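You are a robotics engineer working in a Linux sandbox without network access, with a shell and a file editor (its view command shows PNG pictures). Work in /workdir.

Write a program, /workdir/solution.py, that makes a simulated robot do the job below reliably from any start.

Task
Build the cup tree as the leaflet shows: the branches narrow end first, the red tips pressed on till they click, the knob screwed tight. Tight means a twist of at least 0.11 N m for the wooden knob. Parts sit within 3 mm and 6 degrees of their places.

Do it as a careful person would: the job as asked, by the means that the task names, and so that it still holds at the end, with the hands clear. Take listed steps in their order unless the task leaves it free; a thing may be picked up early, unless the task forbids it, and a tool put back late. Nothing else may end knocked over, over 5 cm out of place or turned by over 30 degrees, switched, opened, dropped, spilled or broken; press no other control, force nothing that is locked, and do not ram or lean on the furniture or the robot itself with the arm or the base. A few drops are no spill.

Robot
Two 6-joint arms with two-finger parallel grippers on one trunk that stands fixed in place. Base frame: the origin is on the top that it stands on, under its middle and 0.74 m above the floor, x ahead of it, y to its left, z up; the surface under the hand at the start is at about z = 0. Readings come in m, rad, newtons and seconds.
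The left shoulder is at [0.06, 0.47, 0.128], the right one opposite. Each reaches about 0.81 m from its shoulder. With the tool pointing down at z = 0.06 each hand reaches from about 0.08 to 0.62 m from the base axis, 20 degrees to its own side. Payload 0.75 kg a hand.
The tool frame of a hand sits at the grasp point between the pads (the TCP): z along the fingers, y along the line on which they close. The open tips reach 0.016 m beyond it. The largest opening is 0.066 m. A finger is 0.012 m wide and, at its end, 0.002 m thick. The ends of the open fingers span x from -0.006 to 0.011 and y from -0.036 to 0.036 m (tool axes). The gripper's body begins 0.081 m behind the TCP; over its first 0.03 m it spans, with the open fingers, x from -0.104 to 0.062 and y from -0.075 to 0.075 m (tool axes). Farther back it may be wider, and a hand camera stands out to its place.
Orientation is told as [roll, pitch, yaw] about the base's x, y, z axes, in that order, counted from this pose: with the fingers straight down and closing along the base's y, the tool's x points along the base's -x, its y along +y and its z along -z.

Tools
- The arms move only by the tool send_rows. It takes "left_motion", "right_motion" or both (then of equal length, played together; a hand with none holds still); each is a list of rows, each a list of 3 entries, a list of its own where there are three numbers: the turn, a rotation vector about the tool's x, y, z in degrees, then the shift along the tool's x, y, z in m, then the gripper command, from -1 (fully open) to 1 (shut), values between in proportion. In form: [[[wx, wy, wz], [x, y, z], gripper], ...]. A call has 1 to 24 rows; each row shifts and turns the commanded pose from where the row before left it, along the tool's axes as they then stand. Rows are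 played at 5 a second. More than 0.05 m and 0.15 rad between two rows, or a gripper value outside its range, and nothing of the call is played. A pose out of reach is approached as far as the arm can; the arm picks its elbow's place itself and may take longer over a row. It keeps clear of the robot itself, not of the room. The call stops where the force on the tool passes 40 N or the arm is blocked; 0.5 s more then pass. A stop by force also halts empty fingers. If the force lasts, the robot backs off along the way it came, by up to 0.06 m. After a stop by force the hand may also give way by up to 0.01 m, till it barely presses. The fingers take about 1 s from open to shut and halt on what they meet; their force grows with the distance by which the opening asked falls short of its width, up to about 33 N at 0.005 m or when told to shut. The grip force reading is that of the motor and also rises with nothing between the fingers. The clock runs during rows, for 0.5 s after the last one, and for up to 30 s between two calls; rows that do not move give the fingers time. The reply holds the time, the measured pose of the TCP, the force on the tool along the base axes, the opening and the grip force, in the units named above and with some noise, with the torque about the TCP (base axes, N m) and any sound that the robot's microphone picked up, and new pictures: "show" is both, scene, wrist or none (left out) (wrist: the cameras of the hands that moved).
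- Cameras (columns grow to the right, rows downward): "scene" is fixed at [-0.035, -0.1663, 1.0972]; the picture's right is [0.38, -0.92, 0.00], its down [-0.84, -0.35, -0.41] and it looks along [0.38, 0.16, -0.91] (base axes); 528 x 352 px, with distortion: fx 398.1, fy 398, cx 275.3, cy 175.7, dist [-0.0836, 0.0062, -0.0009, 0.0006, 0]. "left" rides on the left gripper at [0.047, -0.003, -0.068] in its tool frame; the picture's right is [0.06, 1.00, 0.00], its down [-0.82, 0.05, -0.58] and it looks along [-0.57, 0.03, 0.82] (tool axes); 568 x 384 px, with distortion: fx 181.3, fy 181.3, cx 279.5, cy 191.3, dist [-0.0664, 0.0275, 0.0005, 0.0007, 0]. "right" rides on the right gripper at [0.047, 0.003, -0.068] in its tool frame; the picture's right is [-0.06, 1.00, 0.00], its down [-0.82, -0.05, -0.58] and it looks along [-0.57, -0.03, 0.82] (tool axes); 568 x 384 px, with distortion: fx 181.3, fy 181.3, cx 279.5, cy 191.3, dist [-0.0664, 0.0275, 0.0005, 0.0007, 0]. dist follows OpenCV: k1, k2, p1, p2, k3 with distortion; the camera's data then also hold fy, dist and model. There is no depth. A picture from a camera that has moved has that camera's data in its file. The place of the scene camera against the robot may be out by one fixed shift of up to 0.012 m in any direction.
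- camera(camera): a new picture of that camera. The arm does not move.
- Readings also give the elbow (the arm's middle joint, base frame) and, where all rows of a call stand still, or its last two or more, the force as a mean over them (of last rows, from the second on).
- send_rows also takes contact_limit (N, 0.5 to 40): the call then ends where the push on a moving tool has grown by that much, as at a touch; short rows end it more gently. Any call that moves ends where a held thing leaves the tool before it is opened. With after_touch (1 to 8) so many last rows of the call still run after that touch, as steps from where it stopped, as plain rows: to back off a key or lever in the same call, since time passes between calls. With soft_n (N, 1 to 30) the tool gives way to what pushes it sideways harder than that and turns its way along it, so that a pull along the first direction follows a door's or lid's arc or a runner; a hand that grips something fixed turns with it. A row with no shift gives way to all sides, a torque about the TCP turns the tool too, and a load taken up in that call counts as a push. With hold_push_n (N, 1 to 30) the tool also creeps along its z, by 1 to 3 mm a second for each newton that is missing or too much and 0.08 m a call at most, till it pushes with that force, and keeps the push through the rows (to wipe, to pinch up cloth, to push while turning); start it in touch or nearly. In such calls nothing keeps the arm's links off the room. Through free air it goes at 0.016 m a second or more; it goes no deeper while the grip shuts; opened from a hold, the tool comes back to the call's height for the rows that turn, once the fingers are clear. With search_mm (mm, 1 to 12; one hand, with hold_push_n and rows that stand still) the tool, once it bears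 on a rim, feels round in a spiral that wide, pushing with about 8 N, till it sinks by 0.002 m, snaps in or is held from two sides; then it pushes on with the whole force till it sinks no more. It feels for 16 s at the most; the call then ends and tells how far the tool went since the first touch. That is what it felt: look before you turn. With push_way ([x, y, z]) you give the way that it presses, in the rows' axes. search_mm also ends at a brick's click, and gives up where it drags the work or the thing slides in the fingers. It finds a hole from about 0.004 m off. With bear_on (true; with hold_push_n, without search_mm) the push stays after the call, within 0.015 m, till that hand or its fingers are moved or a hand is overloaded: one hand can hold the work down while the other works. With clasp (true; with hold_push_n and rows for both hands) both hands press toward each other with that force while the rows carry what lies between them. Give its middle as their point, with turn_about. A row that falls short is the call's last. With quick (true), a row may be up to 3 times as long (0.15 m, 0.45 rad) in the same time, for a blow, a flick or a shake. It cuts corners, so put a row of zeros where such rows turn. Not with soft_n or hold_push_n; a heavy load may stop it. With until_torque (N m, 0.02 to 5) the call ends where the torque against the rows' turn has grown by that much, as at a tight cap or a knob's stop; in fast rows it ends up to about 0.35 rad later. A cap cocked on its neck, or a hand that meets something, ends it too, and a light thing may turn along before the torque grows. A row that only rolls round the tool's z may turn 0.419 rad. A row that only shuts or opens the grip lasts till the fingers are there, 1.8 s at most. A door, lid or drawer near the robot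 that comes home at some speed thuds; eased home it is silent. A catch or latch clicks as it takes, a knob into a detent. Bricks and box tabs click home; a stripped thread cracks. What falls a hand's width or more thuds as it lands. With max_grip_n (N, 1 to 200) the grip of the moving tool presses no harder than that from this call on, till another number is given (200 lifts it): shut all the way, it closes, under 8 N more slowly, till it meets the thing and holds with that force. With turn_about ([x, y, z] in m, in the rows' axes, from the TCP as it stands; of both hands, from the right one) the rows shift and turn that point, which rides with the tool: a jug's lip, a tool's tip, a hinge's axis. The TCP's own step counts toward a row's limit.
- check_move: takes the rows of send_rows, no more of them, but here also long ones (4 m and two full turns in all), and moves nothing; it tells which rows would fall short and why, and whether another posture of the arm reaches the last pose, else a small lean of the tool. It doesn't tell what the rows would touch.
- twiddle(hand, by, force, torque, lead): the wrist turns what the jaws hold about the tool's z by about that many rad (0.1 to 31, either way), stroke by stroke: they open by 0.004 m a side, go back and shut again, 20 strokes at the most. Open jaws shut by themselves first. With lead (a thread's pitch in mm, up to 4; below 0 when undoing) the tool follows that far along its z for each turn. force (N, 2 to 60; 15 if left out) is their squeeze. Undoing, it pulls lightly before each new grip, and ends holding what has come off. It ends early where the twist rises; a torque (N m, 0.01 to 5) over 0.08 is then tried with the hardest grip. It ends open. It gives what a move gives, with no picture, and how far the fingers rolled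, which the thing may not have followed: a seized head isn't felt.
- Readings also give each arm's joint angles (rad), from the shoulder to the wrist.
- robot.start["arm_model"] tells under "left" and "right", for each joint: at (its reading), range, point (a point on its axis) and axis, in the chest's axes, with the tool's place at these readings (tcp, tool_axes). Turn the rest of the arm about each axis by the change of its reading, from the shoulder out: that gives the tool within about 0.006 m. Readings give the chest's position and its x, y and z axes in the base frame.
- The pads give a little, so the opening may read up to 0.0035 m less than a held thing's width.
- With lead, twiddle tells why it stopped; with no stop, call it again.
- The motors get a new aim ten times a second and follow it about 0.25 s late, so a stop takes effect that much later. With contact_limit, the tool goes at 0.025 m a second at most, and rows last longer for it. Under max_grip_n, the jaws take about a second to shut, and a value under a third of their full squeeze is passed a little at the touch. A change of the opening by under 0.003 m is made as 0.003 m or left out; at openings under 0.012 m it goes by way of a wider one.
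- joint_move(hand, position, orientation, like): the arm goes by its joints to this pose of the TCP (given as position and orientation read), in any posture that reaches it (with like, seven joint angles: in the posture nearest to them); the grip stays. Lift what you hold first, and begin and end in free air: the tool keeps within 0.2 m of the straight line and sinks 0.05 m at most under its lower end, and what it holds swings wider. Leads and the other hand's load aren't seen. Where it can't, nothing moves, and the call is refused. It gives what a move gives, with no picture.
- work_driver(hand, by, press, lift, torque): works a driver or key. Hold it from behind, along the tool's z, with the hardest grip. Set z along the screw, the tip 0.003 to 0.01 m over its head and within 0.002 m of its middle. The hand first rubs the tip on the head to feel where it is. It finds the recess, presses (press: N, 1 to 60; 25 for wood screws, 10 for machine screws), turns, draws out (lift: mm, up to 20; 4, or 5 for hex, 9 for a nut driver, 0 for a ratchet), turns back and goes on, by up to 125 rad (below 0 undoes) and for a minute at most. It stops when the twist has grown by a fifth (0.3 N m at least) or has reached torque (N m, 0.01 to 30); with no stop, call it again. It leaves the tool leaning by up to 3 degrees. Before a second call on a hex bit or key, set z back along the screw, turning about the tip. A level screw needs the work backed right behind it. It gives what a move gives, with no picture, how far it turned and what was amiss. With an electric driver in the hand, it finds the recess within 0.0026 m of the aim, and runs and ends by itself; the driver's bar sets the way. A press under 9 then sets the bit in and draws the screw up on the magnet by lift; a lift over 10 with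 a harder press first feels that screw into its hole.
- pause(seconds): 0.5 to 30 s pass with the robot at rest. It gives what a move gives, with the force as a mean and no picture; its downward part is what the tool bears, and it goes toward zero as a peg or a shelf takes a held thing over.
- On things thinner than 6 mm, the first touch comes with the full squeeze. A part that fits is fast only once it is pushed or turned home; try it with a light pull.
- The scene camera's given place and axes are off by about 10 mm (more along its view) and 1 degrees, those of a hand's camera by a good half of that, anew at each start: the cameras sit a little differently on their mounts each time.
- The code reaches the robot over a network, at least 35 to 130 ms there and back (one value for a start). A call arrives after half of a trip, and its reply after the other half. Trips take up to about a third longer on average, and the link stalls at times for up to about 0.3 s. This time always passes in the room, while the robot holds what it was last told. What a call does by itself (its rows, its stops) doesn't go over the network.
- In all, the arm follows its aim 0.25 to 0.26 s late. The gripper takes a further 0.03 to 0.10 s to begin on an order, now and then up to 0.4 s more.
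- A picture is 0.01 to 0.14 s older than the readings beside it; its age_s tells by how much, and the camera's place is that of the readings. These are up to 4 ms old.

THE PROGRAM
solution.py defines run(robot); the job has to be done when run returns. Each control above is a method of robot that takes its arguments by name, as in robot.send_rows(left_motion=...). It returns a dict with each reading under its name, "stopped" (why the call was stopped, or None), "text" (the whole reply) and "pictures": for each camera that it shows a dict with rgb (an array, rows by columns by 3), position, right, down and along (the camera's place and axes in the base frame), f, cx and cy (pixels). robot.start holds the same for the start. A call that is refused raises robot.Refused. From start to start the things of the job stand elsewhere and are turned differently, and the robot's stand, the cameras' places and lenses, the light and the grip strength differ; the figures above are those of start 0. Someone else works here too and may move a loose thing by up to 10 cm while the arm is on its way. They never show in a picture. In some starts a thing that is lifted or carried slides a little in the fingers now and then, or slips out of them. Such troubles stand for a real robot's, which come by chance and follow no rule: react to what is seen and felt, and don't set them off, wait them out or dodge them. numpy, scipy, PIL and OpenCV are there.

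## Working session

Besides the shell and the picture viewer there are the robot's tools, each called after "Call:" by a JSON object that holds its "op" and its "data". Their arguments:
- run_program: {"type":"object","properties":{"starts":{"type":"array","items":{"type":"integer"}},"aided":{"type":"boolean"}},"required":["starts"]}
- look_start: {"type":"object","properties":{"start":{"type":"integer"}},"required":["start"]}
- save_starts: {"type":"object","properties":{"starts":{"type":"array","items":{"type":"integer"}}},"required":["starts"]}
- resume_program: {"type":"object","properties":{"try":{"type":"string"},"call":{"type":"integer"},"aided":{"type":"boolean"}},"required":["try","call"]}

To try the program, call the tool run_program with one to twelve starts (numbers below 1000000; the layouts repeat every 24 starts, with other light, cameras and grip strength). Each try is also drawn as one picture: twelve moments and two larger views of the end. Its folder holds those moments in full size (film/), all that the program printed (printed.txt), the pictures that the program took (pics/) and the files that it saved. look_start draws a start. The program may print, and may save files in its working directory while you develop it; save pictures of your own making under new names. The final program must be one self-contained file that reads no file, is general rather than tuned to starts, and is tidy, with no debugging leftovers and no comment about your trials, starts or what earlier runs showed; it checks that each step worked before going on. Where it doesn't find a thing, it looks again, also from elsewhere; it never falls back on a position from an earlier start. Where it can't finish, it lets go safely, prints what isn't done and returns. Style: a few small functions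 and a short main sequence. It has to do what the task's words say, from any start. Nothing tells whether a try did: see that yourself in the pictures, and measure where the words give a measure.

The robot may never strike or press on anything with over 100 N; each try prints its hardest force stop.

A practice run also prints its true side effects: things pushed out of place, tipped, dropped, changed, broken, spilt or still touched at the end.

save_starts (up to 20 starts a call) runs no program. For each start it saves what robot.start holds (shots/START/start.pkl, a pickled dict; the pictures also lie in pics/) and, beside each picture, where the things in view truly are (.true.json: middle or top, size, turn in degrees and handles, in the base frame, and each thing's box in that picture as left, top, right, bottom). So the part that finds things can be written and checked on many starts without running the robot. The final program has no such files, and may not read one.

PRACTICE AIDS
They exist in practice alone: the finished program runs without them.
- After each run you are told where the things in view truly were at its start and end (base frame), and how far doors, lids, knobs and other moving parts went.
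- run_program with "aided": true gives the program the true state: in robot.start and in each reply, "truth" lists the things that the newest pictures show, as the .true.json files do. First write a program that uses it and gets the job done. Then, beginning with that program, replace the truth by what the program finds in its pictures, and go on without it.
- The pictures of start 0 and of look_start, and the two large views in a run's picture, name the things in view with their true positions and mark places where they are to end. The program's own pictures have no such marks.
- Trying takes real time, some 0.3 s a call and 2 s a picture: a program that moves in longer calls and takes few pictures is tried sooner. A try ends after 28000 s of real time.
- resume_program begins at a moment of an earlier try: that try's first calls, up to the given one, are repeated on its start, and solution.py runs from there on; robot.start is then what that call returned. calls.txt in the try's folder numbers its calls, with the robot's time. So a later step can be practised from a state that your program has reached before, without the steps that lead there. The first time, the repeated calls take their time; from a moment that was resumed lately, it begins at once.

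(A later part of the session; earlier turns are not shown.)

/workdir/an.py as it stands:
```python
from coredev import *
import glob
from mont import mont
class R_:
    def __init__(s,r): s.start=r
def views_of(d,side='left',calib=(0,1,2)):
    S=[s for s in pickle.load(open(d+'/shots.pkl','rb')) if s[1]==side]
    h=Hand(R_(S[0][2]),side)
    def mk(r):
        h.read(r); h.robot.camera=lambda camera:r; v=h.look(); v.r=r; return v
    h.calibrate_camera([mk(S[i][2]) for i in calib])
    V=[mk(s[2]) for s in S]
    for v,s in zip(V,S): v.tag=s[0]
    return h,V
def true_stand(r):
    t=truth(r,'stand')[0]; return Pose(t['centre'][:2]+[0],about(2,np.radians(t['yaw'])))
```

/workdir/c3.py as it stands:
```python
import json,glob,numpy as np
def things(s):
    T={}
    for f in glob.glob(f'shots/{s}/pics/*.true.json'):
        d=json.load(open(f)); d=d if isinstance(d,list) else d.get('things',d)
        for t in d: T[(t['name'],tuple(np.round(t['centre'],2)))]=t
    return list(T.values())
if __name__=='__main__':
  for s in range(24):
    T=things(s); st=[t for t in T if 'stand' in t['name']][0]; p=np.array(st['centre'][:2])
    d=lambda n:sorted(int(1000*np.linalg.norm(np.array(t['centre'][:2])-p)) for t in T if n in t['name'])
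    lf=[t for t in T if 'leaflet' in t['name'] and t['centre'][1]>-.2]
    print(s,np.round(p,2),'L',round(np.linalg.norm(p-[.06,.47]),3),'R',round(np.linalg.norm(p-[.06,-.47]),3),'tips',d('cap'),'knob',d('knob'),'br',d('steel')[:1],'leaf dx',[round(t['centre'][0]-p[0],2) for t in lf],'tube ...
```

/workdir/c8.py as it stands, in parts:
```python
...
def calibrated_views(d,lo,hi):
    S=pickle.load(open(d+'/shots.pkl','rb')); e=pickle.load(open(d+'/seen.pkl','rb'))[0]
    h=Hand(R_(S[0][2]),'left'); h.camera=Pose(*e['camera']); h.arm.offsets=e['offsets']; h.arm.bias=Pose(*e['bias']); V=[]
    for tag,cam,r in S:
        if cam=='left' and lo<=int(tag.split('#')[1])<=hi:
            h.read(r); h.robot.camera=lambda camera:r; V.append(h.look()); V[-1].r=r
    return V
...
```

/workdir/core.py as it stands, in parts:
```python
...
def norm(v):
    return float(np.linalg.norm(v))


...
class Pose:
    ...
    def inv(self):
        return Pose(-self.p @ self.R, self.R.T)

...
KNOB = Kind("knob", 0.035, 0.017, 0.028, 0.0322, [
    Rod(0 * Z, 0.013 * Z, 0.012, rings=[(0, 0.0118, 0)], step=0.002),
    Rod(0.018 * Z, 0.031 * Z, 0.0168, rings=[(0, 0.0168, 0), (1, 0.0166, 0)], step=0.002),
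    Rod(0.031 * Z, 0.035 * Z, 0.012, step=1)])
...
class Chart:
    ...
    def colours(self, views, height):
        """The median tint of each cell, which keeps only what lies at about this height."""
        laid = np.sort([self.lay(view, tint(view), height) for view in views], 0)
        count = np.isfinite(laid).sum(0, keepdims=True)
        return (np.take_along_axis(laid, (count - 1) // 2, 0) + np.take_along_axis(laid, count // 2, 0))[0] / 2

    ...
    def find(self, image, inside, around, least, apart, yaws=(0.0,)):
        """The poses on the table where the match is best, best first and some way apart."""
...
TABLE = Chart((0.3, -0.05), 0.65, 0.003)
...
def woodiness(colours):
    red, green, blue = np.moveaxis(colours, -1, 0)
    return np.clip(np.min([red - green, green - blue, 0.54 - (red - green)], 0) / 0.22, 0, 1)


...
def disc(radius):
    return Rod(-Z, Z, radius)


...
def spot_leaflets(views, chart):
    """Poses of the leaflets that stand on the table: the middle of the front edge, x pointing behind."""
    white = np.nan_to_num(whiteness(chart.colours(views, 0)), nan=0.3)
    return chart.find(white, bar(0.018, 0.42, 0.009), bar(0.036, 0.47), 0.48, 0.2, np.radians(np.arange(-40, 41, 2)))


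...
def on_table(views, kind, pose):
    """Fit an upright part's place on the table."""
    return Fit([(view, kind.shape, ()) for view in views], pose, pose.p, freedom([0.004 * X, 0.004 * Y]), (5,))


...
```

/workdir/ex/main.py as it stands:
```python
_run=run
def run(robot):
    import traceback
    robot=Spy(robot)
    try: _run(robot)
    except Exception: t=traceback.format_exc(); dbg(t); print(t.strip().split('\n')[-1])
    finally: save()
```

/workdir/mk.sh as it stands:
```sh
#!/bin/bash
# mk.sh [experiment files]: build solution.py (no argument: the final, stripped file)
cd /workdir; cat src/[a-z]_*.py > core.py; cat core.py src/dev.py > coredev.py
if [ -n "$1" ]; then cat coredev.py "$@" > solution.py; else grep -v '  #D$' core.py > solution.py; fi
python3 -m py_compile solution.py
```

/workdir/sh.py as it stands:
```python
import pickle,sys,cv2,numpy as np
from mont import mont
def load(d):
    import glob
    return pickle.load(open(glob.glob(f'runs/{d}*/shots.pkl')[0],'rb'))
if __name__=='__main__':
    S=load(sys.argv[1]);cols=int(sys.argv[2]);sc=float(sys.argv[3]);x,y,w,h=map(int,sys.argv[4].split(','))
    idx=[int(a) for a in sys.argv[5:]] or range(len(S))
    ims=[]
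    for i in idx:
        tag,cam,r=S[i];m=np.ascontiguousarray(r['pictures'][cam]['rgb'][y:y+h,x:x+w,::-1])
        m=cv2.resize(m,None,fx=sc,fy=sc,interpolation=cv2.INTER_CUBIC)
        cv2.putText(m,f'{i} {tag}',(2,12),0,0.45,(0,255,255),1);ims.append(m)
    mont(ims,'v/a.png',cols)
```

View /workdir/v/a.png

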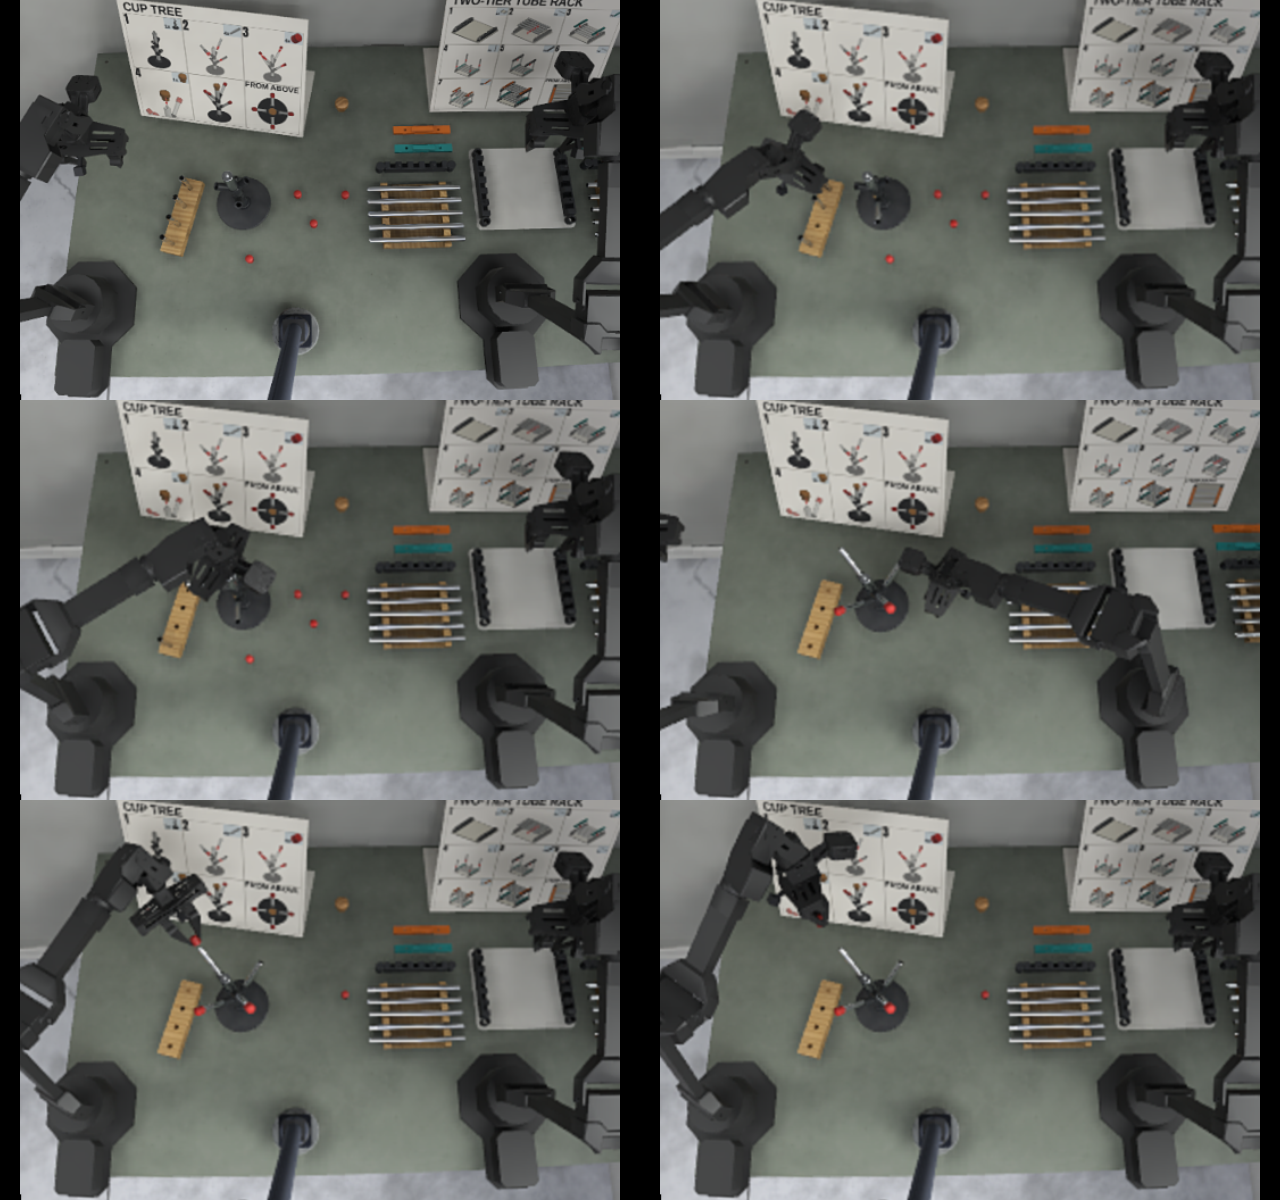

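```bash
cd /workdir && grep -A3 -m1 Trouble runs/041_start110/dbg.txt | cut -c1-150; cat > d5.py <<'E'
from c8 import *
from c3 import things
import glob
for d in sorted(glob.glob('runs/04[01]*')):
    s=int(d.split('start')[1]); T=things(s%24); k=[t for t in T if 'knob' in t['name']]
    k=np.array(k[0]['centre'][:2]) if k else np.zeros(2)
    V=calibrated_views(d,0,23)
    c=TABLE.find(woodiness(TABLE.colours(V,.024)),disc(.016),disc(.034),.3,.04)
    L=[p for p in spot_leaflets(V,TABLE) if p.p[0]>.4]
    print(s,[(int(1000*norm(p.p[:2]-k)),round(float(p.score),2),round(float(on_table(V,KNOB,p).match),2)) for p in c][:5],[(np.round(l.inv@np.r_[k,0],2)[:2].tolist()) for l in L][:1])
E
./mk.sh ex/main.py; python3 d5.py; python3 - <<'E'
from sh import load
S=load('041_start110')
print([(i,t) for i,(t,c,r) in enumerate(S) if 20<int(t[1:])<45])
E
python3 sh.py 041_start110 3 0.7 0,0,568,384 11 12 13
```

```text
[38] Trouble: the stand is not where it should be
[63] locate 0.64 [340.8  25.1   0. ] -80.2
[63] tree [0.16, 0.17, 0.24, 0.25]
[63] colour [0.  0.  0.  0.  0.  0.  0.  0.  0.  0.  0.2]
102 [(16, 0.74, 0.68), (630, 0.49, 0.41), (365, 0.47, 0.47), (313, 0.46, 0.44), (487, 0.37, 0.28)] [[-0.09, -0.26]]
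103 [(10, 0.77, 0.71), (331, 0.48, 0.46), (267, 0.46, 0.45), (403, 0.41, 0.44), (717, 0.41, 0.5)] [[-0.06, -0.15]]
104 [(12, 0.8, 0.68), (271, 0.46, 0.43), (229, 0.46, 0.44), (804, 0.4, 0.44), (365, 0.33, 0.38)] [[-0.2, -0.06]]
105 [(7, 0.78, 0.66), (293, 0.47, 0.46), (270, 0.45, 0.44), (704, 0.44, 0.44), (393, 0.37, 0.42)] [[-0.15, -0.12]]
106 [(7, 0.72, 0.71), (365, 0.48, 0.45), (626, 0.42, 0.65), (615, 0.41, 0.43), (408, 0.41, 0.42)] [[-0.14, -0.36]]
107 [(14, 0.6, 0.6), (528, 0.47, 0.42), (541, 0.45, 0.37), (487, 0.38, 0.42), (29, 0.38, 0.5)] [[-0.06, -0.28]]
108 [(7, 0.67, 0.59), (353, 0.45, 0.37), (302, 0.41, 0.41), (344, 0.39, 0.4), (659, 0.33, 0.43)] [[-0.1, -0.17]]
110 [(3, 0.8, 0.67), (184, 0.47, 0.38), (65, 0.46, 0.34), (531, 0.41, 0.36), (842, 0.32, 0.32)] [[-0.09, -0.08]]
111 [(3, 0.69, 0.65), (461, 0.48, 0.48), (411, 0.47, 0.42), (559, 0.45, 0.4), (248, 0.36, 0.47)] [[-0.17, -0.34]]
113 [(11, 0.77, 0.62), (376, 0.46, 0.42), (294, 0.45, 0.35), (377, 0.39, 0.39), (710, 0.39, 0.41)] [[-0.13, -0.25]]
115 [(6, 0.79, 0.69), (297, 0.48, 0.53), (284, 0.47, 0.49), (726, 0.35, 0.45), (388, 0.32, 0.61)] [[-0.18, -0.11]]
116 [(18, 0.64, 0.53), (418, 0.47, 0.45), (532, 0.45, 0.4), (558, 0.32, 0.34)] [[0.09, -0.31]]
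117 [(5, 0.68, 0.59), (325, 0.47, 0.42), (402, 0.44, 0.46), (662, 0.37, 0.42), (348, 0.35, 0.38)] [[-0.17, -0.21]]
118 [(14, 0.78, 0.68), (312, 0.46, 0.51), (314, 0.45, 0.47), (679, 0.43, 0.43), (220, 0.43, 0.46)] [[-0.15, -0.1]]
119 [(6, 0.76, 0.67), (253, 0.46, 0.46), (320, 0.45, 0.44), (644, 0.38, 0.43), (166, 0.32, 0.64)] [[-0.21, -0.18]]
122 [(8, 0.77, 0.59), (333, 0.44, 0.38), (368, 0.44, 0.42), (629, 0.41, 0.33), (315, 0.39, 0.35)] [[-0.11, -0.17]]
[(9, '#21'), (10, '#23'), (11, '#26'), (12, '#38'), (13, '#43')]
```

View /workdir/v/a.png

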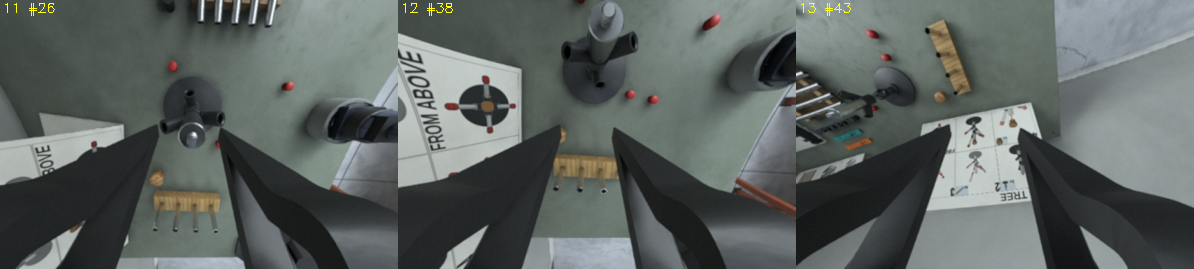

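```bash
cd /workdir && cat mk.sh && wc -l src/* && cat src/a_geom.py src/b_vision.py
```

```text
#!/bin/bash
# mk.sh [experiment files]: build solution.py (no argument: the final, stripped file)
cd /workdir; cat src/[a-z]_*.py > core.py; cat core.py src/dev.py > coredev.py
if [ -n "$1" ]; then cat coredev.py "$@" > solution.py; else grep -v '  #D$' core.py > solution.py; fi
python3 -m py_compile solution.py
  180 src/a_geom.py
  226 src/b_vision.py
  108 src/c_parts.py
  157 src/d_find.py
   76 src/dev.py
  213 src/e_hand.py
  108 src/f_plan.py
  178 src/g_bench.py
  201 src/h_pick.py
  307 src/i_build.py
  118 src/j_knob.py
   65 src/z_main.py
 1937 total
"""Build the cup tree: four branches, four red tips, then the wooden knob."""
import collections
import copy
import itertools
import re

import cv2
import numpy as np
from scipy.optimize import least_squares
from scipy.sparse.csgraph import dijkstra
from scipy.spatial.transform import Rotation

X, Y, Z = np.eye(3)
RNG = np.random.default_rng(0)


class Trouble(Exception):
    """A step did not go as planned."""


# ------------------------------------------------------------------ geometry

def unit(v):
    v = np.asarray(v, float)
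    return v / np.maximum(np.linalg.norm(v, axis=-1, keepdims=True), 1e-12)


def norm(v):
    return float(np.linalg.norm(v))


def turn(w):
    return Rotation.from_rotvec(w).as_matrix()


def rotvec(R):
    return Rotation.from_matrix(R).as_rotvec()


def about(axis, angle):
    """Rotation about the x (0), y (1) or z (2) axis, for one angle or an array of them."""
    i, j = (axis + 1) % 3, (axis + 2) % 3
    R = np.zeros(np.shape(angle) + (3, 3))
    R[..., axis, axis] = 1
    R[..., i, i] = R[..., j, j] = np.cos(angle)
    R[..., j, i] = np.sin(angle)
    R[..., i, j] = -R[..., j, i]
    return R


def swing(a, b):
    """The least rotation that takes direction a to direction b."""
    c = np.cross(a, b)
    return turn(unit(c) * np.arctan2(norm(c), a @ b))


def wrap(angle, period=2 * np.pi):
    return (angle + period / 2) % period - period / 2


def heading(angle):
    return np.array([np.cos(angle), np.sin(angle), 0.0])


def bearing(v):
    return np.arctan2(v[1], v[0])


class Pose:
    """A rigid placement; a @ b chains two, a @ points carries points."""

    def __init__(self, p=(0, 0, 0), R=np.eye(3)):
        self.p, self.R = np.array(p, float), np.array(R, float)

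    def __matmul__(self, other):
        if isinstance(other, Pose):
            return Pose(self.R @ other.p + self.p, self.R @ other.R)
        return np.asarray(other, float) @ self.R.T + self.p

    def __add__(self, shift):
        return Pose(self.p + shift, self.R)

    @property
    def inv(self):
        return Pose(-self.p @ self.R, self.R.T)

    @property
    def z(self):
        return self.R[:, 2]

    @property
    def yaw(self):
        return bearing(self.R[:, 0])

    @property
    def upright(self):
        """The same place and yaw, flat on the table."""
        return Pose(self.p * [1, 1, 0], about(2, self.yaw))

    def spun(self, angle):
        return Pose(self.p, self.R @ about(2, angle))

    def turned(self, R, pivot):
        return Pose(pivot + R @ (self.p - pivot), R @ self.R)

    def towards(self, other, share):
        w = rotvec(self.R.T @ other.R)
        return Pose(self.p + share * (other.p - self.p), self.R @ turn(share * w))

    def gap(self, other):
        return norm(other.p - self.p), norm(rotvec(self.R.T @ other.R))


# ---------------------------------------------------------------- kinematics

UPPER_ARM, UPPER_BEND, FOREARM, WRIST_TO_TCP = 0.3059, 0.196, 0.3, 0.1997
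JOINT_LOW = np.array([-3.05, -1.81, 0.035, -3.05, -1.83, -3.05])
JOINT_HIGH = np.array([3.05, 1.22, 3.10, 3.05, 2.199, 3.05])
FLANGE = about(1, np.pi / 2)
FINGERS_DOWN = np.diag([-1.0, 1.0, -1.0])


class Linkage:
    """The six-joint arm on one side; the left one mirrors the right.
    `offsets` (of the joints) and `bias` (of the tool) tell how it differs from its readings."""

    def __init__(self, side):
        self.mirror = -1 if side == "left" else 1
        self.shoulder = np.array([0.06, -0.47 * self.mirror, 0.128])
        self.offsets, self.bias = np.zeros(6), Pose()

    def links(self, postures):
        """Elbow, wrist, tool position and tool axes for one posture or an array of them."""
        q = (postures + self.offsets).T
        waist = about(2, self.mirror * q[0])
        elbow = self.shoulder + UPPER_ARM * (waist @ about(1, q[1] + UPPER_BEND))[..., 2]
        fore = waist @ about(1, q[1] + q[2] - np.pi / 2)
        wrist = elbow + FOREARM * fore[..., 0]
        R = fore @ about(0, self.mirror * q[3]) @ about(1, q[4]) @ about(0, self.mirror * q[5]) @ FLANGE
        return elbow, wrist, wrist + R @ (WRIST_TO_TCP * Z + self.bias.p), R @ self.bias.R

    def tool(self, q):
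        return Pose(*self.links(q)[2:])

    def joints(self, pose):
        """Joint readings for a tool pose, or None beyond the arm's length."""
        pose = pose @ self.bias.inv
        w = pose.p - WRIST_TO_TCP * pose.z - self.shoulder
        out, span = np.hypot(w[0], w[1]), norm(w)
        if not 0.05 < span < UPPER_ARM + FOREARM - 1e-4:
            return None
        waist = np.arctan2(w[1], w[0])
        up = np.arctan2(out, w[2]) - np.arccos((UPPER_ARM ** 2 + span ** 2 - FOREARM ** 2) / (2 * UPPER_ARM * span))
        fore = np.arctan2(UPPER_ARM * np.cos(up) - w[2], out - UPPER_ARM * np.sin(up))
        M = (about(2, waist) @ about(1, fore)).T @ pose.R @ FLANGE.T
        q = [self.mirror * waist, up - UPPER_BEND, fore + np.pi / 2 - up + UPPER_BEND,
             self.mirror * np.arctan2(M[1, 0], -M[2, 0]), np.arccos(np.clip(M[0, 0], -1, 1)),
             self.mirror * np.arctan2(M[0, 1], M[0, 2])]
        return q - self.offsets

    def torques(self, q, point, force):
        """The joint torques that put this force on a point that rides with the tool."""
        return np.array([(self.tool(q + 1e-5 * e) @ point - self.tool(q) @ point) @ force for e in np.eye(6)]) / 1e-5

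    def ease(self, postures):
        """How far (about rad) the worst of these postures is from limits and singular postures."""
        if postures is None:
            return -1.0
        q = np.atleast_2d(postures)
        wrist = self.links(q)[1] - self.shoulder
        margins = [q - JOINT_LOW, JOINT_HIGH - q, q[:, 2] - 0.3, q[:, 4] - 0.25, 2.5 - abs(q[:, 3]),
                   5 * (np.hypot(*wrist.T[:2]) - 0.1), 10 * (0.604 - np.linalg.norm(wrist, axis=1))]
        return min(margin.min() for margin in margins)

    def through(self, poses):
        """Postures for a run of poses, or None if one is out of reach or the wrist would flip."""
        postures = [self.joints(pose) for pose in poses]
        if any(q is None for q in postures) or abs(np.diff(postures, axis=0)).max(initial=0) > 1:
            return None
        return np.array(postures)


# ------------------------------------------------- pictures and edge fitting

class View:
    """A picture with its camera's pose; `blind` marks pixels to leave out."""

    def __init__(self, picture, pose):
        self.rgb = cv2.GaussianBlur(picture["rgb"].astype(np.float32), (0, 0), 0.5)
        self.pose = pose
        self.focus = np.array([picture["f"], picture.get("fy", picture["f"])])
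        self.centre = np.array([picture["cx"], picture["cy"]])
        self.lens = np.array(picture.get("dist", np.zeros(5)), float)
        self.blind = np.zeros(self.rgb.shape[:2], np.uint8)

    def moved_to(self, pose):
        """The same picture with another camera pose."""
        other = copy.copy(self)
        other.pose = pose
        return other

    def _pixel(self, xy):
        k1, k2, p1, p2, k3 = self.lens[:5]
        x, y = xy[..., 0], xy[..., 1]
        r2 = np.minimum(x * x + y * y, 6.0)
        scale = 1 + r2 * (k1 + r2 * (k2 + r2 * k3))
        bent = np.stack([x * scale + 2 * p1 * x * y + p2 * (r2 + 2 * x * x),
                         y * scale + 2 * p2 * x * y + p1 * (r2 + 2 * y * y)], -1)
        return bent * self.focus + self.centre

    def project(self, points):
        c = (np.asarray(points) - self.pose.p) @ self.pose.R
        return self._pixel(c[..., :2] / np.maximum(c[..., 2:], 1e-3))

    def ray(self, uv):
        xy = (np.asarray(uv, float) - self.centre) / self.focus
        for _ in range(20):
            xy = xy + 0.7 * (uv - self._pixel(xy)) / self.focus
        return unit(np.concatenate([xy, np.ones_like(xy[..., :1])], -1) @ self.pose.R.T)

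    def at_height(self, uv, z):
        ray = self.ray(uv)
        return self.pose.p + ray * (z - self.pose.p[2]) / np.minimum(ray[..., 2:], -1e-3)

    def shows(self, uv):
        rows, columns = self.blind.shape
        u, v = np.round(np.clip(uv, -9, 9999)).astype(int).T
        inside = (u > 1) & (v > 1) & (u < columns - 2) & (v < rows - 2)
        return (inside & (self.blind[v * inside, u * inside] == 0)).T


def sample(image, uv):
    uv = uv.astype(np.float32)
    return cv2.remap(image, uv[..., 0], uv[..., 1], cv2.INTER_LINEAR, borderMode=cv2.BORDER_REPLICATE)


def beyond(excess):
    """Signed distance from a solid, given how far a point lies outside each pair of its faces."""
    return np.sqrt((np.maximum(excess, 0) ** 2).sum(-1)) + np.minimum(excess.max(-1), 0)


class Block:
    """A box with its middle at `pose`."""

    def __init__(self, pose, size):
        self.pose, self.size = pose, np.array(size, float)

    def distance(self, points):
        return beyond(abs((points - self.pose.p) @ self.pose.R) - self.size / 2)


class Rod:
    """A solid cylinder from `start` to `end`. Its sides and the listed rings
    (place along it from 0 to 1, radius, shade) show as edges. A shade of +1 says
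    that the outside is the brighter, 0 that it may be either."""

    def __init__(self, start, end, radius, shade=0, rings=(), step=0.003):
        self.start, self.end = np.array(start, float), np.array(end, float)
        self.radius, self.shade, self.rings, self.step = radius, shade, rings, step
        self.length, self.axis = norm(self.end - self.start), unit(self.end - self.start)

    def placed(self, pose):
        return Rod(pose @ self.start, pose @ self.end, self.radius, self.shade, self.rings, self.step)

    def distance(self, points):
        w = points - (self.start + self.end) / 2
        along = w @ self.axis
        across = np.sqrt(np.maximum((w * w).sum(-1) - along ** 2, 0))
        return beyond(np.stack([abs(along) - self.length / 2, across - self.radius], -1))

    def edges(self, eye):
        """Rows of point, tangent, outward direction and shade, as seen from `eye`."""
        away = eye - self.start - self.axis * ((eye - self.start) @ self.axis)
        u = unit(away + 1e-9 * np.cross(self.axis, [0.6, 0.7, 0.2]))
        v = np.cross(self.axis, u)
        c = min(self.radius / max(norm(away), 1e-9), 1.0)
        n = int(self.length / self.step) if c < 1 else 0
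        along = self.start + np.outer((np.arange(n) + 0.5) / max(n, 1), self.end - self.start)
        rows = [np.c_[along + self.radius * out, np.tile(np.r_[self.axis, out, self.shade], (n, 1))]
                for out in (c * u + s * np.sqrt(1 - c * c) * v for s in (1, -1))]
        for place, radius, shade in self.rings:
            n = int(np.clip(2800 * radius, 16, 90))
            t = np.arange(n)[:, None] * 2 * np.pi / n
            out = np.cos(t) * u + np.sin(t) * v
            middle = self.start + place * (self.end - self.start)
            rows.append(np.c_[middle + radius * out, np.cross(self.axis, out), out, np.full(n, shade)])
        return np.vstack(rows)

    def hides(self, points, eye, swell=-0.0003):
        w, d = points - self.start, eye - points
        wa, da = w @ self.axis, d @ self.axis + 1e-12
        wp, dp = w - np.outer(wa, self.axis), d - np.outer(da, self.axis)
        a, b = (dp * dp).sum(1) + 1e-12, (wp * dp).sum(1)
        disc = b * b - a * ((wp * wp).sum(1) - (self.radius + swell) ** 2)
        root = np.sqrt(np.maximum(disc, 0))
        t0, t1 = (-swell - wa) / da, (self.length + swell - wa) / da
        enter = np.maximum(np.maximum((-b - root) / a, np.minimum(t0, t1)), 0)
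        leave = np.minimum(np.minimum((-b + root) / a, np.maximum(t0, t1)), 1)
        return (disc > 0) & (leave > enter)


class Line:
    """A straight edge that hides nothing."""

    def __init__(self, start, end, outward, count, shade=1):
        t = np.linspace(0.08, 0.95, count)[:, None]
        self.rows = np.c_[start + t * (end - start), np.tile(np.r_[unit(end - start), outward, shade], (count, 1))]

    def edges(self, eye):
        return self.rows

    def hides(self, points, eye):
        return np.zeros(len(points), bool)


def outline(view, shape, pose, blockers=()):
    """The shape's visible edge points: place, pixel, outward normal in the picture, shade."""
    eye = pose.inv @ view.pose.p
    rows = np.vstack([part.edges(eye) for part in shape])
    rows = rows[~np.any([part.hides(rows[:, :3], eye) for part in shape], 0)]
    points = pose @ rows[:, :3]
    uv = view.project(points)
    keep = view.shows(uv)
    for rod in blockers:
        keep &= ~rod.hides(points, view.pose.p, swell=0.0015)
    rows, points, uv = rows[keep], points[keep], uv[keep]
    normal = unit(view.project(points + 1e-4 * rows[:, 3:6] @ pose.R.T) - uv)[:, ::-1] * [1, -1]
    outward = view.project(points + 1e-4 * rows[:, 6:9] @ pose.R.T) - uv
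    normal *= np.where((outward * normal).sum(1) < 0, -1, 1)[:, None]
    return points, uv, normal, rows[:, 9]


def contrast(view, uv, normal, shade, reach):
    """Edge strength (0 to 1) at half-pixel steps across each edge point."""
    across = np.arange(-reach - 1, reach + 1.01, 0.5)[None, :, None] * normal[:, None]
    tangent = normal[:, ::-1] * [-1, 1]
    line = sum(sample(view.rgb, (uv + s * tangent)[:, None] + across) for s in (-1, 0, 1)) / 3
    step = line[:, 4:] - line[:, :-4]
    level = cv2.blur(line.mean(2), (13, 1))[:, 2:-2] + 12
    strength = np.linalg.norm(step, axis=2) / level
    strength *= np.where(shade[:, None] * step.mean(2) < 0, 0.3, 1)
    return strength / (strength + 0.25)


def freedom(shifts=(), turns=()):
    """The motions a fit may use, each given as one standard deviation."""
    return np.array([np.r_[s, 0, 0, 0] for s in shifts] + [np.r_[0, 0, 0, t] for t in turns]).T


class Fit:
    """Moves a guessed pose until the edges of a shape lie on edges of pictures.
    `sights` lists (view, shape, blockers); `free` comes from freedom()."""

    def __init__(self, sights, guess, pivot, free, search=(12, 5)):
        self.sights, self.guess, self.pivot, self.free = sights, guess, np.array(pivot, float), free
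        self.x = np.zeros(free.shape[1])
        self.match, self.count = 0.0, 0
        for k, reach in enumerate(search):
            self._search(reach, reach / search[0])
        for blur in (1.8, 1.3, 1.0, 0.8, 0.7):
            self._refine(blur)
        self.pose = self._pose(self.x)

    def _pose(self, x):
        twist = self.free @ x
        return self.guess.turned(turn(twist[3:]), self.pivot) + twist[:3]

    def _measure(self, reach):
        pose = self._pose(self.x)
        pivot = self.pivot + (self.free @ self.x)[:3]
        slopes, strengths = [np.zeros((0, len(self.x)))], [np.zeros((0, 4 * reach + 1))]
        for view, shape, blockers in self.sights:
            points, uv, normal, shade = outline(view, shape, pose, blockers)
            if len(points):
                moves = [t[:3] + np.cross(t[3:], points - pivot) for t in self.free.T]
                slopes.append(np.stack([((view.project(points + 0.01 * m) - uv) * normal).sum(1) * 100 for m in moves], 1))
                strengths.append(contrast(view, uv, normal, shade, reach))
        return np.vstack(slopes), np.vstack(strengths)

    def _search(self, reach, width):
        slope, strength = self._measure(reach)
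        if len(slope) < 8:
            return
        strength = cv2.GaussianBlur(strength, (0, 0), sigmaX=reach / 5, sigmaY=0.01)
        strength[:, [0, -1]] = strength.mean(1, keepdims=True)
        tries = np.vstack([0 * self.x, RNG.normal(size=(500 * len(self.x), len(self.x))) * 1.2 * width])
        for _ in range(5):
            at = np.clip(np.round(2 * (tries @ slope.T + reach)).astype(int), 0, 4 * reach)
            score = 2 * strength[np.arange(len(slope)), at].sum(1) - 0.5 * ((tries + self.x) ** 2).sum(1)
            best = tries[np.argsort(-score)[:30]]
            mix = RNG.normal(size=(600, len(best))) / np.sqrt(len(best))
            tries = np.vstack([best, best[RNG.integers(10, size=600)] + 0.7 * mix @ (best - best.mean(0))])
        self.x = self.x + best[0]

    def _refine(self, blur):
        slope, strength = self._measure(4)
        before, here, after = strength[:, :-2], strength[:, 1:-1], strength[:, 2:]
        peak = (here >= before) & (here > after)
        at = np.arange(-3.5, 3.6, 0.5) + peak * 0.25 * (before - after) / np.minimum(before - 2 * here + after, -1e-9)
        weight = peak * here ** 2 * np.exp(-0.5 * (at / blur) ** 2)
        total = weight.sum(1)
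        offset, trust = (weight * at).sum(1) / (total + 1e-9), total / (total + 0.08)
        normal = slope.T @ (slope * trust[:, None]) + np.eye(len(self.x))
        self.x = self.x + np.linalg.solve(normal, slope.T @ (trust * offset) - self.x)
        self.spread = self.free @ np.linalg.inv(normal) @ self.free.T
        self.count, self.match = len(trust), trust.sum() / max(len(trust), 1)
```

```bash
cd /workdir && cat src/c_parts.py src/d_find.py
```

```text
# ----------------------------------------------------------------- the parts

BASE_RADIUS, POST_TOP, STUD_TOP = 0.065, 0.2, 0.211
SLANT = np.radians(44.5)
STAND_MIDDLE = 0.1 * Z


def socket(k):
    """The mouth of socket k in the stand's frame: z points out of it, x up towards the post."""
    R = about(2, k * np.pi / 2) @ about(1, SLANT) @ about(2, np.pi)
    return Pose(0.0315 * heading(k * np.pi / 2) + (0.1559 if k % 2 else 0.1008) * Z, R)


SOCKETS = [socket(k) for k in range(4)]
ROUND_STAND = [Rod(0 * Z, 0.0065 * Z, BASE_RADIUS, rings=[(0, 0.0653, 1), (1, 0.0657, 0)], step=1),
               Rod(0.0065 * Z, 0.0195 * Z, 0.015, rings=[(1, 0.015, 0)], step=0.006),
               Rod(0.02 * Z, POST_TOP * Z, 0.011, rings=[(1, 0.0107, 0)], step=0.004),
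               Rod(POST_TOP * Z, STUD_TOP * Z, 0.0037, rings=[(1, 0.0037, 0)])]
ROUND_STAND += [Rod(z * Z, (z + 0.0292) * Z, 0.013, 1, [(0, 0.013, 0), (1, 0.013, 0)]) for z in (0.0556, 0.1114)]
STAND = ROUND_STAND + [Rod(s.p - 0.04 * s.z, s.p, 0.0083, 1, [(1, 0.0083, 0), (1, 0.0052, 1)], 0.002) for s in SOCKETS]

# A part's frame sits in the end that goes on first, with z towards its other end.
# `grasp` is the place along it that the pads take, `width` what the fingers then read.
Kind = collections.namedtuple("Kind", "name length radius grasp width shape")
BRANCH = Kind("branch", 0.09, 0.0062, 0.074, 0.0114, [
    Rod(0 * Z, 0.022 * Z, 0.0051, rings=[(0, 0.0051, 0)], step=0.002),
    Rod(0.026 * Z, 0.09 * Z, 0.0063, rings=[(1, 0.0061, 0), (1, 0.0053, 1)])])
TIP = Kind("red tip", 0.019, 0.009, 0.0155, 0.0168, [
    Rod(0 * Z, 0.017 * Z, 0.0091, rings=[(0, 0.0091, 0), (1, 0.0091, 0)], step=0.0012),
    Rod(0.017 * Z, 0.019 * Z, 0.003, step=1)])
KNOB = Kind("knob", 0.035, 0.017, 0.028, 0.0322, [
    Rod(0 * Z, 0.013 * Z, 0.012, rings=[(0, 0.0118, 0)], step=0.002),
    Rod(0.018 * Z, 0.031 * Z, 0.0168, rings=[(0, 0.0168, 0), (1, 0.0166, 0)], step=0.002),
    Rod(0.031 * Z, 0.035 * Z, 0.012, step=1)])
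SOCKET_DEPTH, TIP_DEPTH, DROOP = 0.022, 0.0115, 0.07
BRANCH_END = Pose(BRANCH.length * Z)

# The parts in their places, in the stand's frame. A branch droops by the play it has in its socket.
BRANCH_SEATS = [s @ Pose(-SOCKET_DEPTH / 2 * Z, about(1, -DROOP)) @ Pose(-SOCKET_DEPTH / 2 * Z) for s in SOCKETS]
TIP_SEATS = [seat @ BRANCH_END @ Pose(-TIP_DEPTH * Z) for seat in BRANCH_SEATS]
KNOB_STARTED, KNOB_SEAT = Pose((STUD_TOP - 0.004) * Z), Pose(POST_TOP * Z)

HOLDER_SIZE = np.array([0.182, 0.048, 0.024])
SLOT_DEPTH = 0.018
SLOTS = [Pose([x, 0, HOLDER_SIZE[2] - SLOT_DEPTH]) for x in (-0.069, -0.023, 0.023, 0.069)]
LEAFLET = Pose(R=about(1, np.radians(20))) @ Pose([0.02, 0, 0.142])
LEAFLET_SIZE = np.array([0.04, 0.42, 0.284])


def placed(shape, pose):
    return [rod.placed(pose) for rod in shape]


class Part:
    """A branch, tip or knob. Its pose is in the frame of what bears it: the table, a hand or the stand."""

    def __init__(self, kind, pose):
        self.kind, self.pose = kind, pose

    @property
    def rods(self):
        return placed(self.kind.shape, self.pose)

    @property
    def middle(self):
        return self.pose @ (self.kind.length / 2 * Z)

    @property
    def spheres(self):
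        length, radius = self.kind.length, self.kind.radius
        return [np.r_[self.pose @ (z * Z), radius] for z in np.linspace(radius, length - radius, int(length / radius / 1.5))]


# Per finger: corners of its tip (camera side first), then a point far back on the edge from each.
FINGER_POINTS = {-1: np.array([[8.9, 0.55, 17.7], [-0.75, -0.05, 16.2], [15.2, 15.6, -15], [-19.9, 5.3, -35]]) / 1000,
                 1: np.array([[9.15, 0.5, 17.35], [-0.55, -0.15, 15.95], [15.95, 13.8, -15], [-18.6, 4.9, -35]]) / 1000}
PAD = np.array([0.0035, 0, 0.006])


def finger_points(side, opening):
    return (FINGER_POINTS[side] + Y * opening / 2) * [1, side, 1]


def finger_shape(opening):
    lines = []
    for side in (-1, 1):
        near, far, near_back, far_back = finger_points(side, opening)
        lines += [Line(near, near_back, X + side * Y, 16), Line(near, far, Z - side * Y, 6),
                  Line(far, far_back, -X - side * Y, 16)]
    return lines


def blank_fingers(view):
    """Mark the pixels that the fingers cover."""
    rows, columns = view.blind.shape
    for side, border in ((-1, 0), (1, columns)):
        near, far, near_back, far_back = view.project(view.tool @ finger_points(side, view.opening))
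        low = far + (far_back - far) * (rows - far[1]) / max(far_back[1] - far[1], 1)
        corners = [near, far, low, (border, rows), (border, near_back[1] - 12), near_back]
        cv2.fillPoly(view.blind, [np.round(corners).astype(np.int32)], 1)
    view.blind = cv2.dilate(view.blind, np.ones((5, 5), np.uint8))


# The robot's own camera pole and the feet of its arms.
ROBOT = [Block(Pose([-0.15, 0, 0.6]), [0.36, 0.07, 1.2]), Rod(0 * Z, 0.06 * Z, 0.05)]
ROBOT += [Rod([0.06, y, 0], [0.06, y, z], radius) for y in (-0.47, 0.47) for z, radius in ((0.025, 0.105), (0.16, 0.06))]


# ------------------------------------------------------------ finding things

class Chart:
    """A square patch of the table, as pictures show it from above."""

    def __init__(self, middle, half, cell):
        steps = np.arange(-half, half + cell / 2, cell)
        self.cell = cell
        self.points = np.stack(np.meshgrid(middle[0] + steps, middle[1] + steps, [0.0]), -1)[:, :, 0]

    def lay(self, view, image, height):
        """An image of this view laid on the plane at this height; NaN where the view doesn't show it."""
        points = self.points + height * Z
        uv = view.project(points)
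        seen = view.shows(uv) & (unit(view.pose.p - points)[..., 2] > 0.35)
        return np.where(seen[..., None], sample(image, uv), np.nan)

    def colours(self, views, height):
        """The median tint of each cell, which keeps only what lies at about this height."""
        laid = np.sort([self.lay(view, tint(view), height) for view in views], 0)
        count = np.isfinite(laid).sum(0, keepdims=True)
        return (np.take_along_axis(laid, (count - 1) // 2, 0) + np.take_along_axis(laid, count // 2, 0))[0] / 2

    def match(self, image, inside, around, yaw=0.0):
        """At each cell, the image's mean inside one shape less its mean in the rest of another."""
        steps = self.cell * np.arange(-int(0.23 / self.cell), int(0.23 / self.cell) + 1)
        offsets = np.stack(np.meshgrid(steps, steps, [0.0]), -1)[:, :, 0] @ about(2, yaw)
        inner, outer = (np.clip(0.5 - shape.distance(offsets) / self.cell, 0, 1) for shape in (inside, around))
        outer *= 1 - inner
        return cv2.filter2D(np.nan_to_num(image), -1, inner / inner.sum() - outer / outer.sum())

    def find(self, image, inside, around, least, apart, yaws=(0.0,)):
        """The poses on the table where the match is best, best first and some way apart."""
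        scores = np.array([self.match(image, inside, around, yaw) for yaw in yaws])
        found = []
        while scores.max() > least and len(found) < 8:
            k, row, column = np.unravel_index(np.argmax(scores), scores.shape)
            found.append(Pose(self.points[row, column], about(2, yaws[k])))
            found[-1].score = scores.max()  #D
            scores[:, np.linalg.norm(self.points - found[-1].p, axis=2) < apart] = least
        return found


ANY_YAW = np.diag([0, 0, 0, 0, 0, 9.0])
WORK_AREA = Chart((0.25, 0.15), 0.3, 0.005)
TABLE = Chart((0.3, -0.05), 0.65, 0.003)


def tint(view):
    """Log colours against those of the table, which takes out the light's colour and strength."""
    colours = np.log(view.rgb + 4)
    table = WORK_AREA.lay(view, colours, 0).reshape(-1, 3)
    return colours - np.nanmedian(table if np.isfinite(table).any() else colours[view.blind == 0], 0)


def redness(colours):
    red, green, blue = np.moveaxis(colours, -1, 0)
    return np.clip((red - green - 2 * np.maximum(green - blue - 0.1, 0)) / 0.7, 0, 1)


def woodiness(colours):
    red, green, blue = np.moveaxis(colours, -1, 0)
    return np.clip(np.min([red - green, green - blue, 0.54 - (red - green)], 0) / 0.22, 0, 1)


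def darkness(colours):
    return np.clip(-colours[..., 1] / 0.6, 0, 1)


def whiteness(colours):
    red, green, blue = np.moveaxis(colours, -1, 0)
    return np.clip((blue + 3 * (blue - green)) / 0.7, 0, 1)


def disc(radius):
    return Rod(-Z, Z, radius)


def bar(length, width, x=0.0):
    return Block(Pose(x * X), [length, width, 1])


def spot_stand(views, chart):
    """The stand's rough place, from pictures whose poses may be some degrees off."""
    size = int(0.05 / chart.cell) | 1
    total = 0
    for view in views:
        score = chart.match(darkness(chart.colours([view], 0.005)), disc(BASE_RADIUS), disc(BASE_RADIUS + 0.02))
        total = total + cv2.blur(cv2.dilate(np.maximum(score - 0.2, 0), np.ones((size, size))), (size, size))
    total[np.min([thing.distance(chart.points) for thing in ROBOT], 0) < 0.05] = 0
    return Pose(chart.points[np.unravel_index(np.argmax(total), total.shape)]) if total.max() > 0.15 else None


def spot_tips(views, chart):
    return chart.find(redness(chart.colours(views, 0.012)), disc(0.009), disc(0.022), 0.45, 0.016)


def spot_knobs(views, chart):
    return chart.find(woodiness(chart.colours(views, 0.024)), disc(0.016), disc(0.034), 0.45, 0.04)


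def spot_holders(views, chart):
    return chart.find(woodiness(chart.colours(views, 0.022)), bar(0.182, 0.048), bar(0.21, 0.076), 0.5, 0.1,
                      np.radians(np.arange(-90, 90, 3)))


def spot_leaflets(views, chart):
    """Poses of the leaflets that stand on the table: the middle of the front edge, x pointing behind."""
    white = np.nan_to_num(whiteness(chart.colours(views, 0)), nan=0.3)
    return chart.find(white, bar(0.018, 0.42, 0.009), bar(0.036, 0.47), 0.48, 0.2, np.radians(np.arange(-40, 41, 2)))


def support(views, shape, pose, blockers=()):
    """How strongly the pictures show edges along the shape's outline, from 0 to 1."""
    strengths = [np.zeros(1)]
    for view in views:
        _, uv, normal, shade = outline(view, shape, pose, blockers)
        if len(uv):
            strengths.append(contrast(view, uv, normal, shade, 1).max(1))
    return np.concatenate(strengths).mean()


def best_yaw(views, shape, pose, yaws):
    """The upright pose, turned by one of these angles, that the pictures support best."""
    return pose.spun(max(yaws, key=lambda yaw: support(views, shape, pose.spun(yaw)) - 0.003 * abs(yaw)))


def calibrate(hand, views, rough):
    """Correct the hand's arm and these views of its camera by the stand in them. Returns the stand's pose."""
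    hand.calibrate_camera(views[::3])
    for view in views:
        view.pose = view.tool @ hand.camera
    stand = None
    for shape in (ROUND_STAND, ROUND_STAND, STAND):
        sightings = []
        for view in views:
            guess = stand or spot_stand([view], Chart(rough.p, 0.14, 0.005))
            if guess is None:
                continue
            shift, tilt = (0.004, 0.015) if stand else (0.01, 0.04)
            free = freedom(shift * np.eye(3), [tilt * X, tilt * Y, 0.05 * Z])
            fit = Fit([(view, shape, ())], guess, guess @ STAND_MIDDLE, free, search=(10, 4) if stand else (24, 10, 5))
            if fit.match > 0.5 and fit.count > 60:
                sightings.append((view.q, view.tool.inv @ fit.pose, fit.spread + (shape is not STAND) * ANY_YAW))
        if len(sightings) < 4:
            raise Trouble("the stand does not show in enough pictures")
        stand = hand.calibrate_arm(sightings, stand or rough)
        for view in views:
            view.tool = hand.arm.tool(view.q)
            view.pose = view.tool @ hand.camera
        if shape is not STAND:
            stand = best_yaw(views, STAND[-4:], stand, np.radians(np.arange(0, 180, 4)))
    hand.calibrated = True
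    dbg('calibrated', len(sightings), mm(hand.arm.offsets, 0), mm(stand.p), deg(stand.yaw))  #D
    return stand
```

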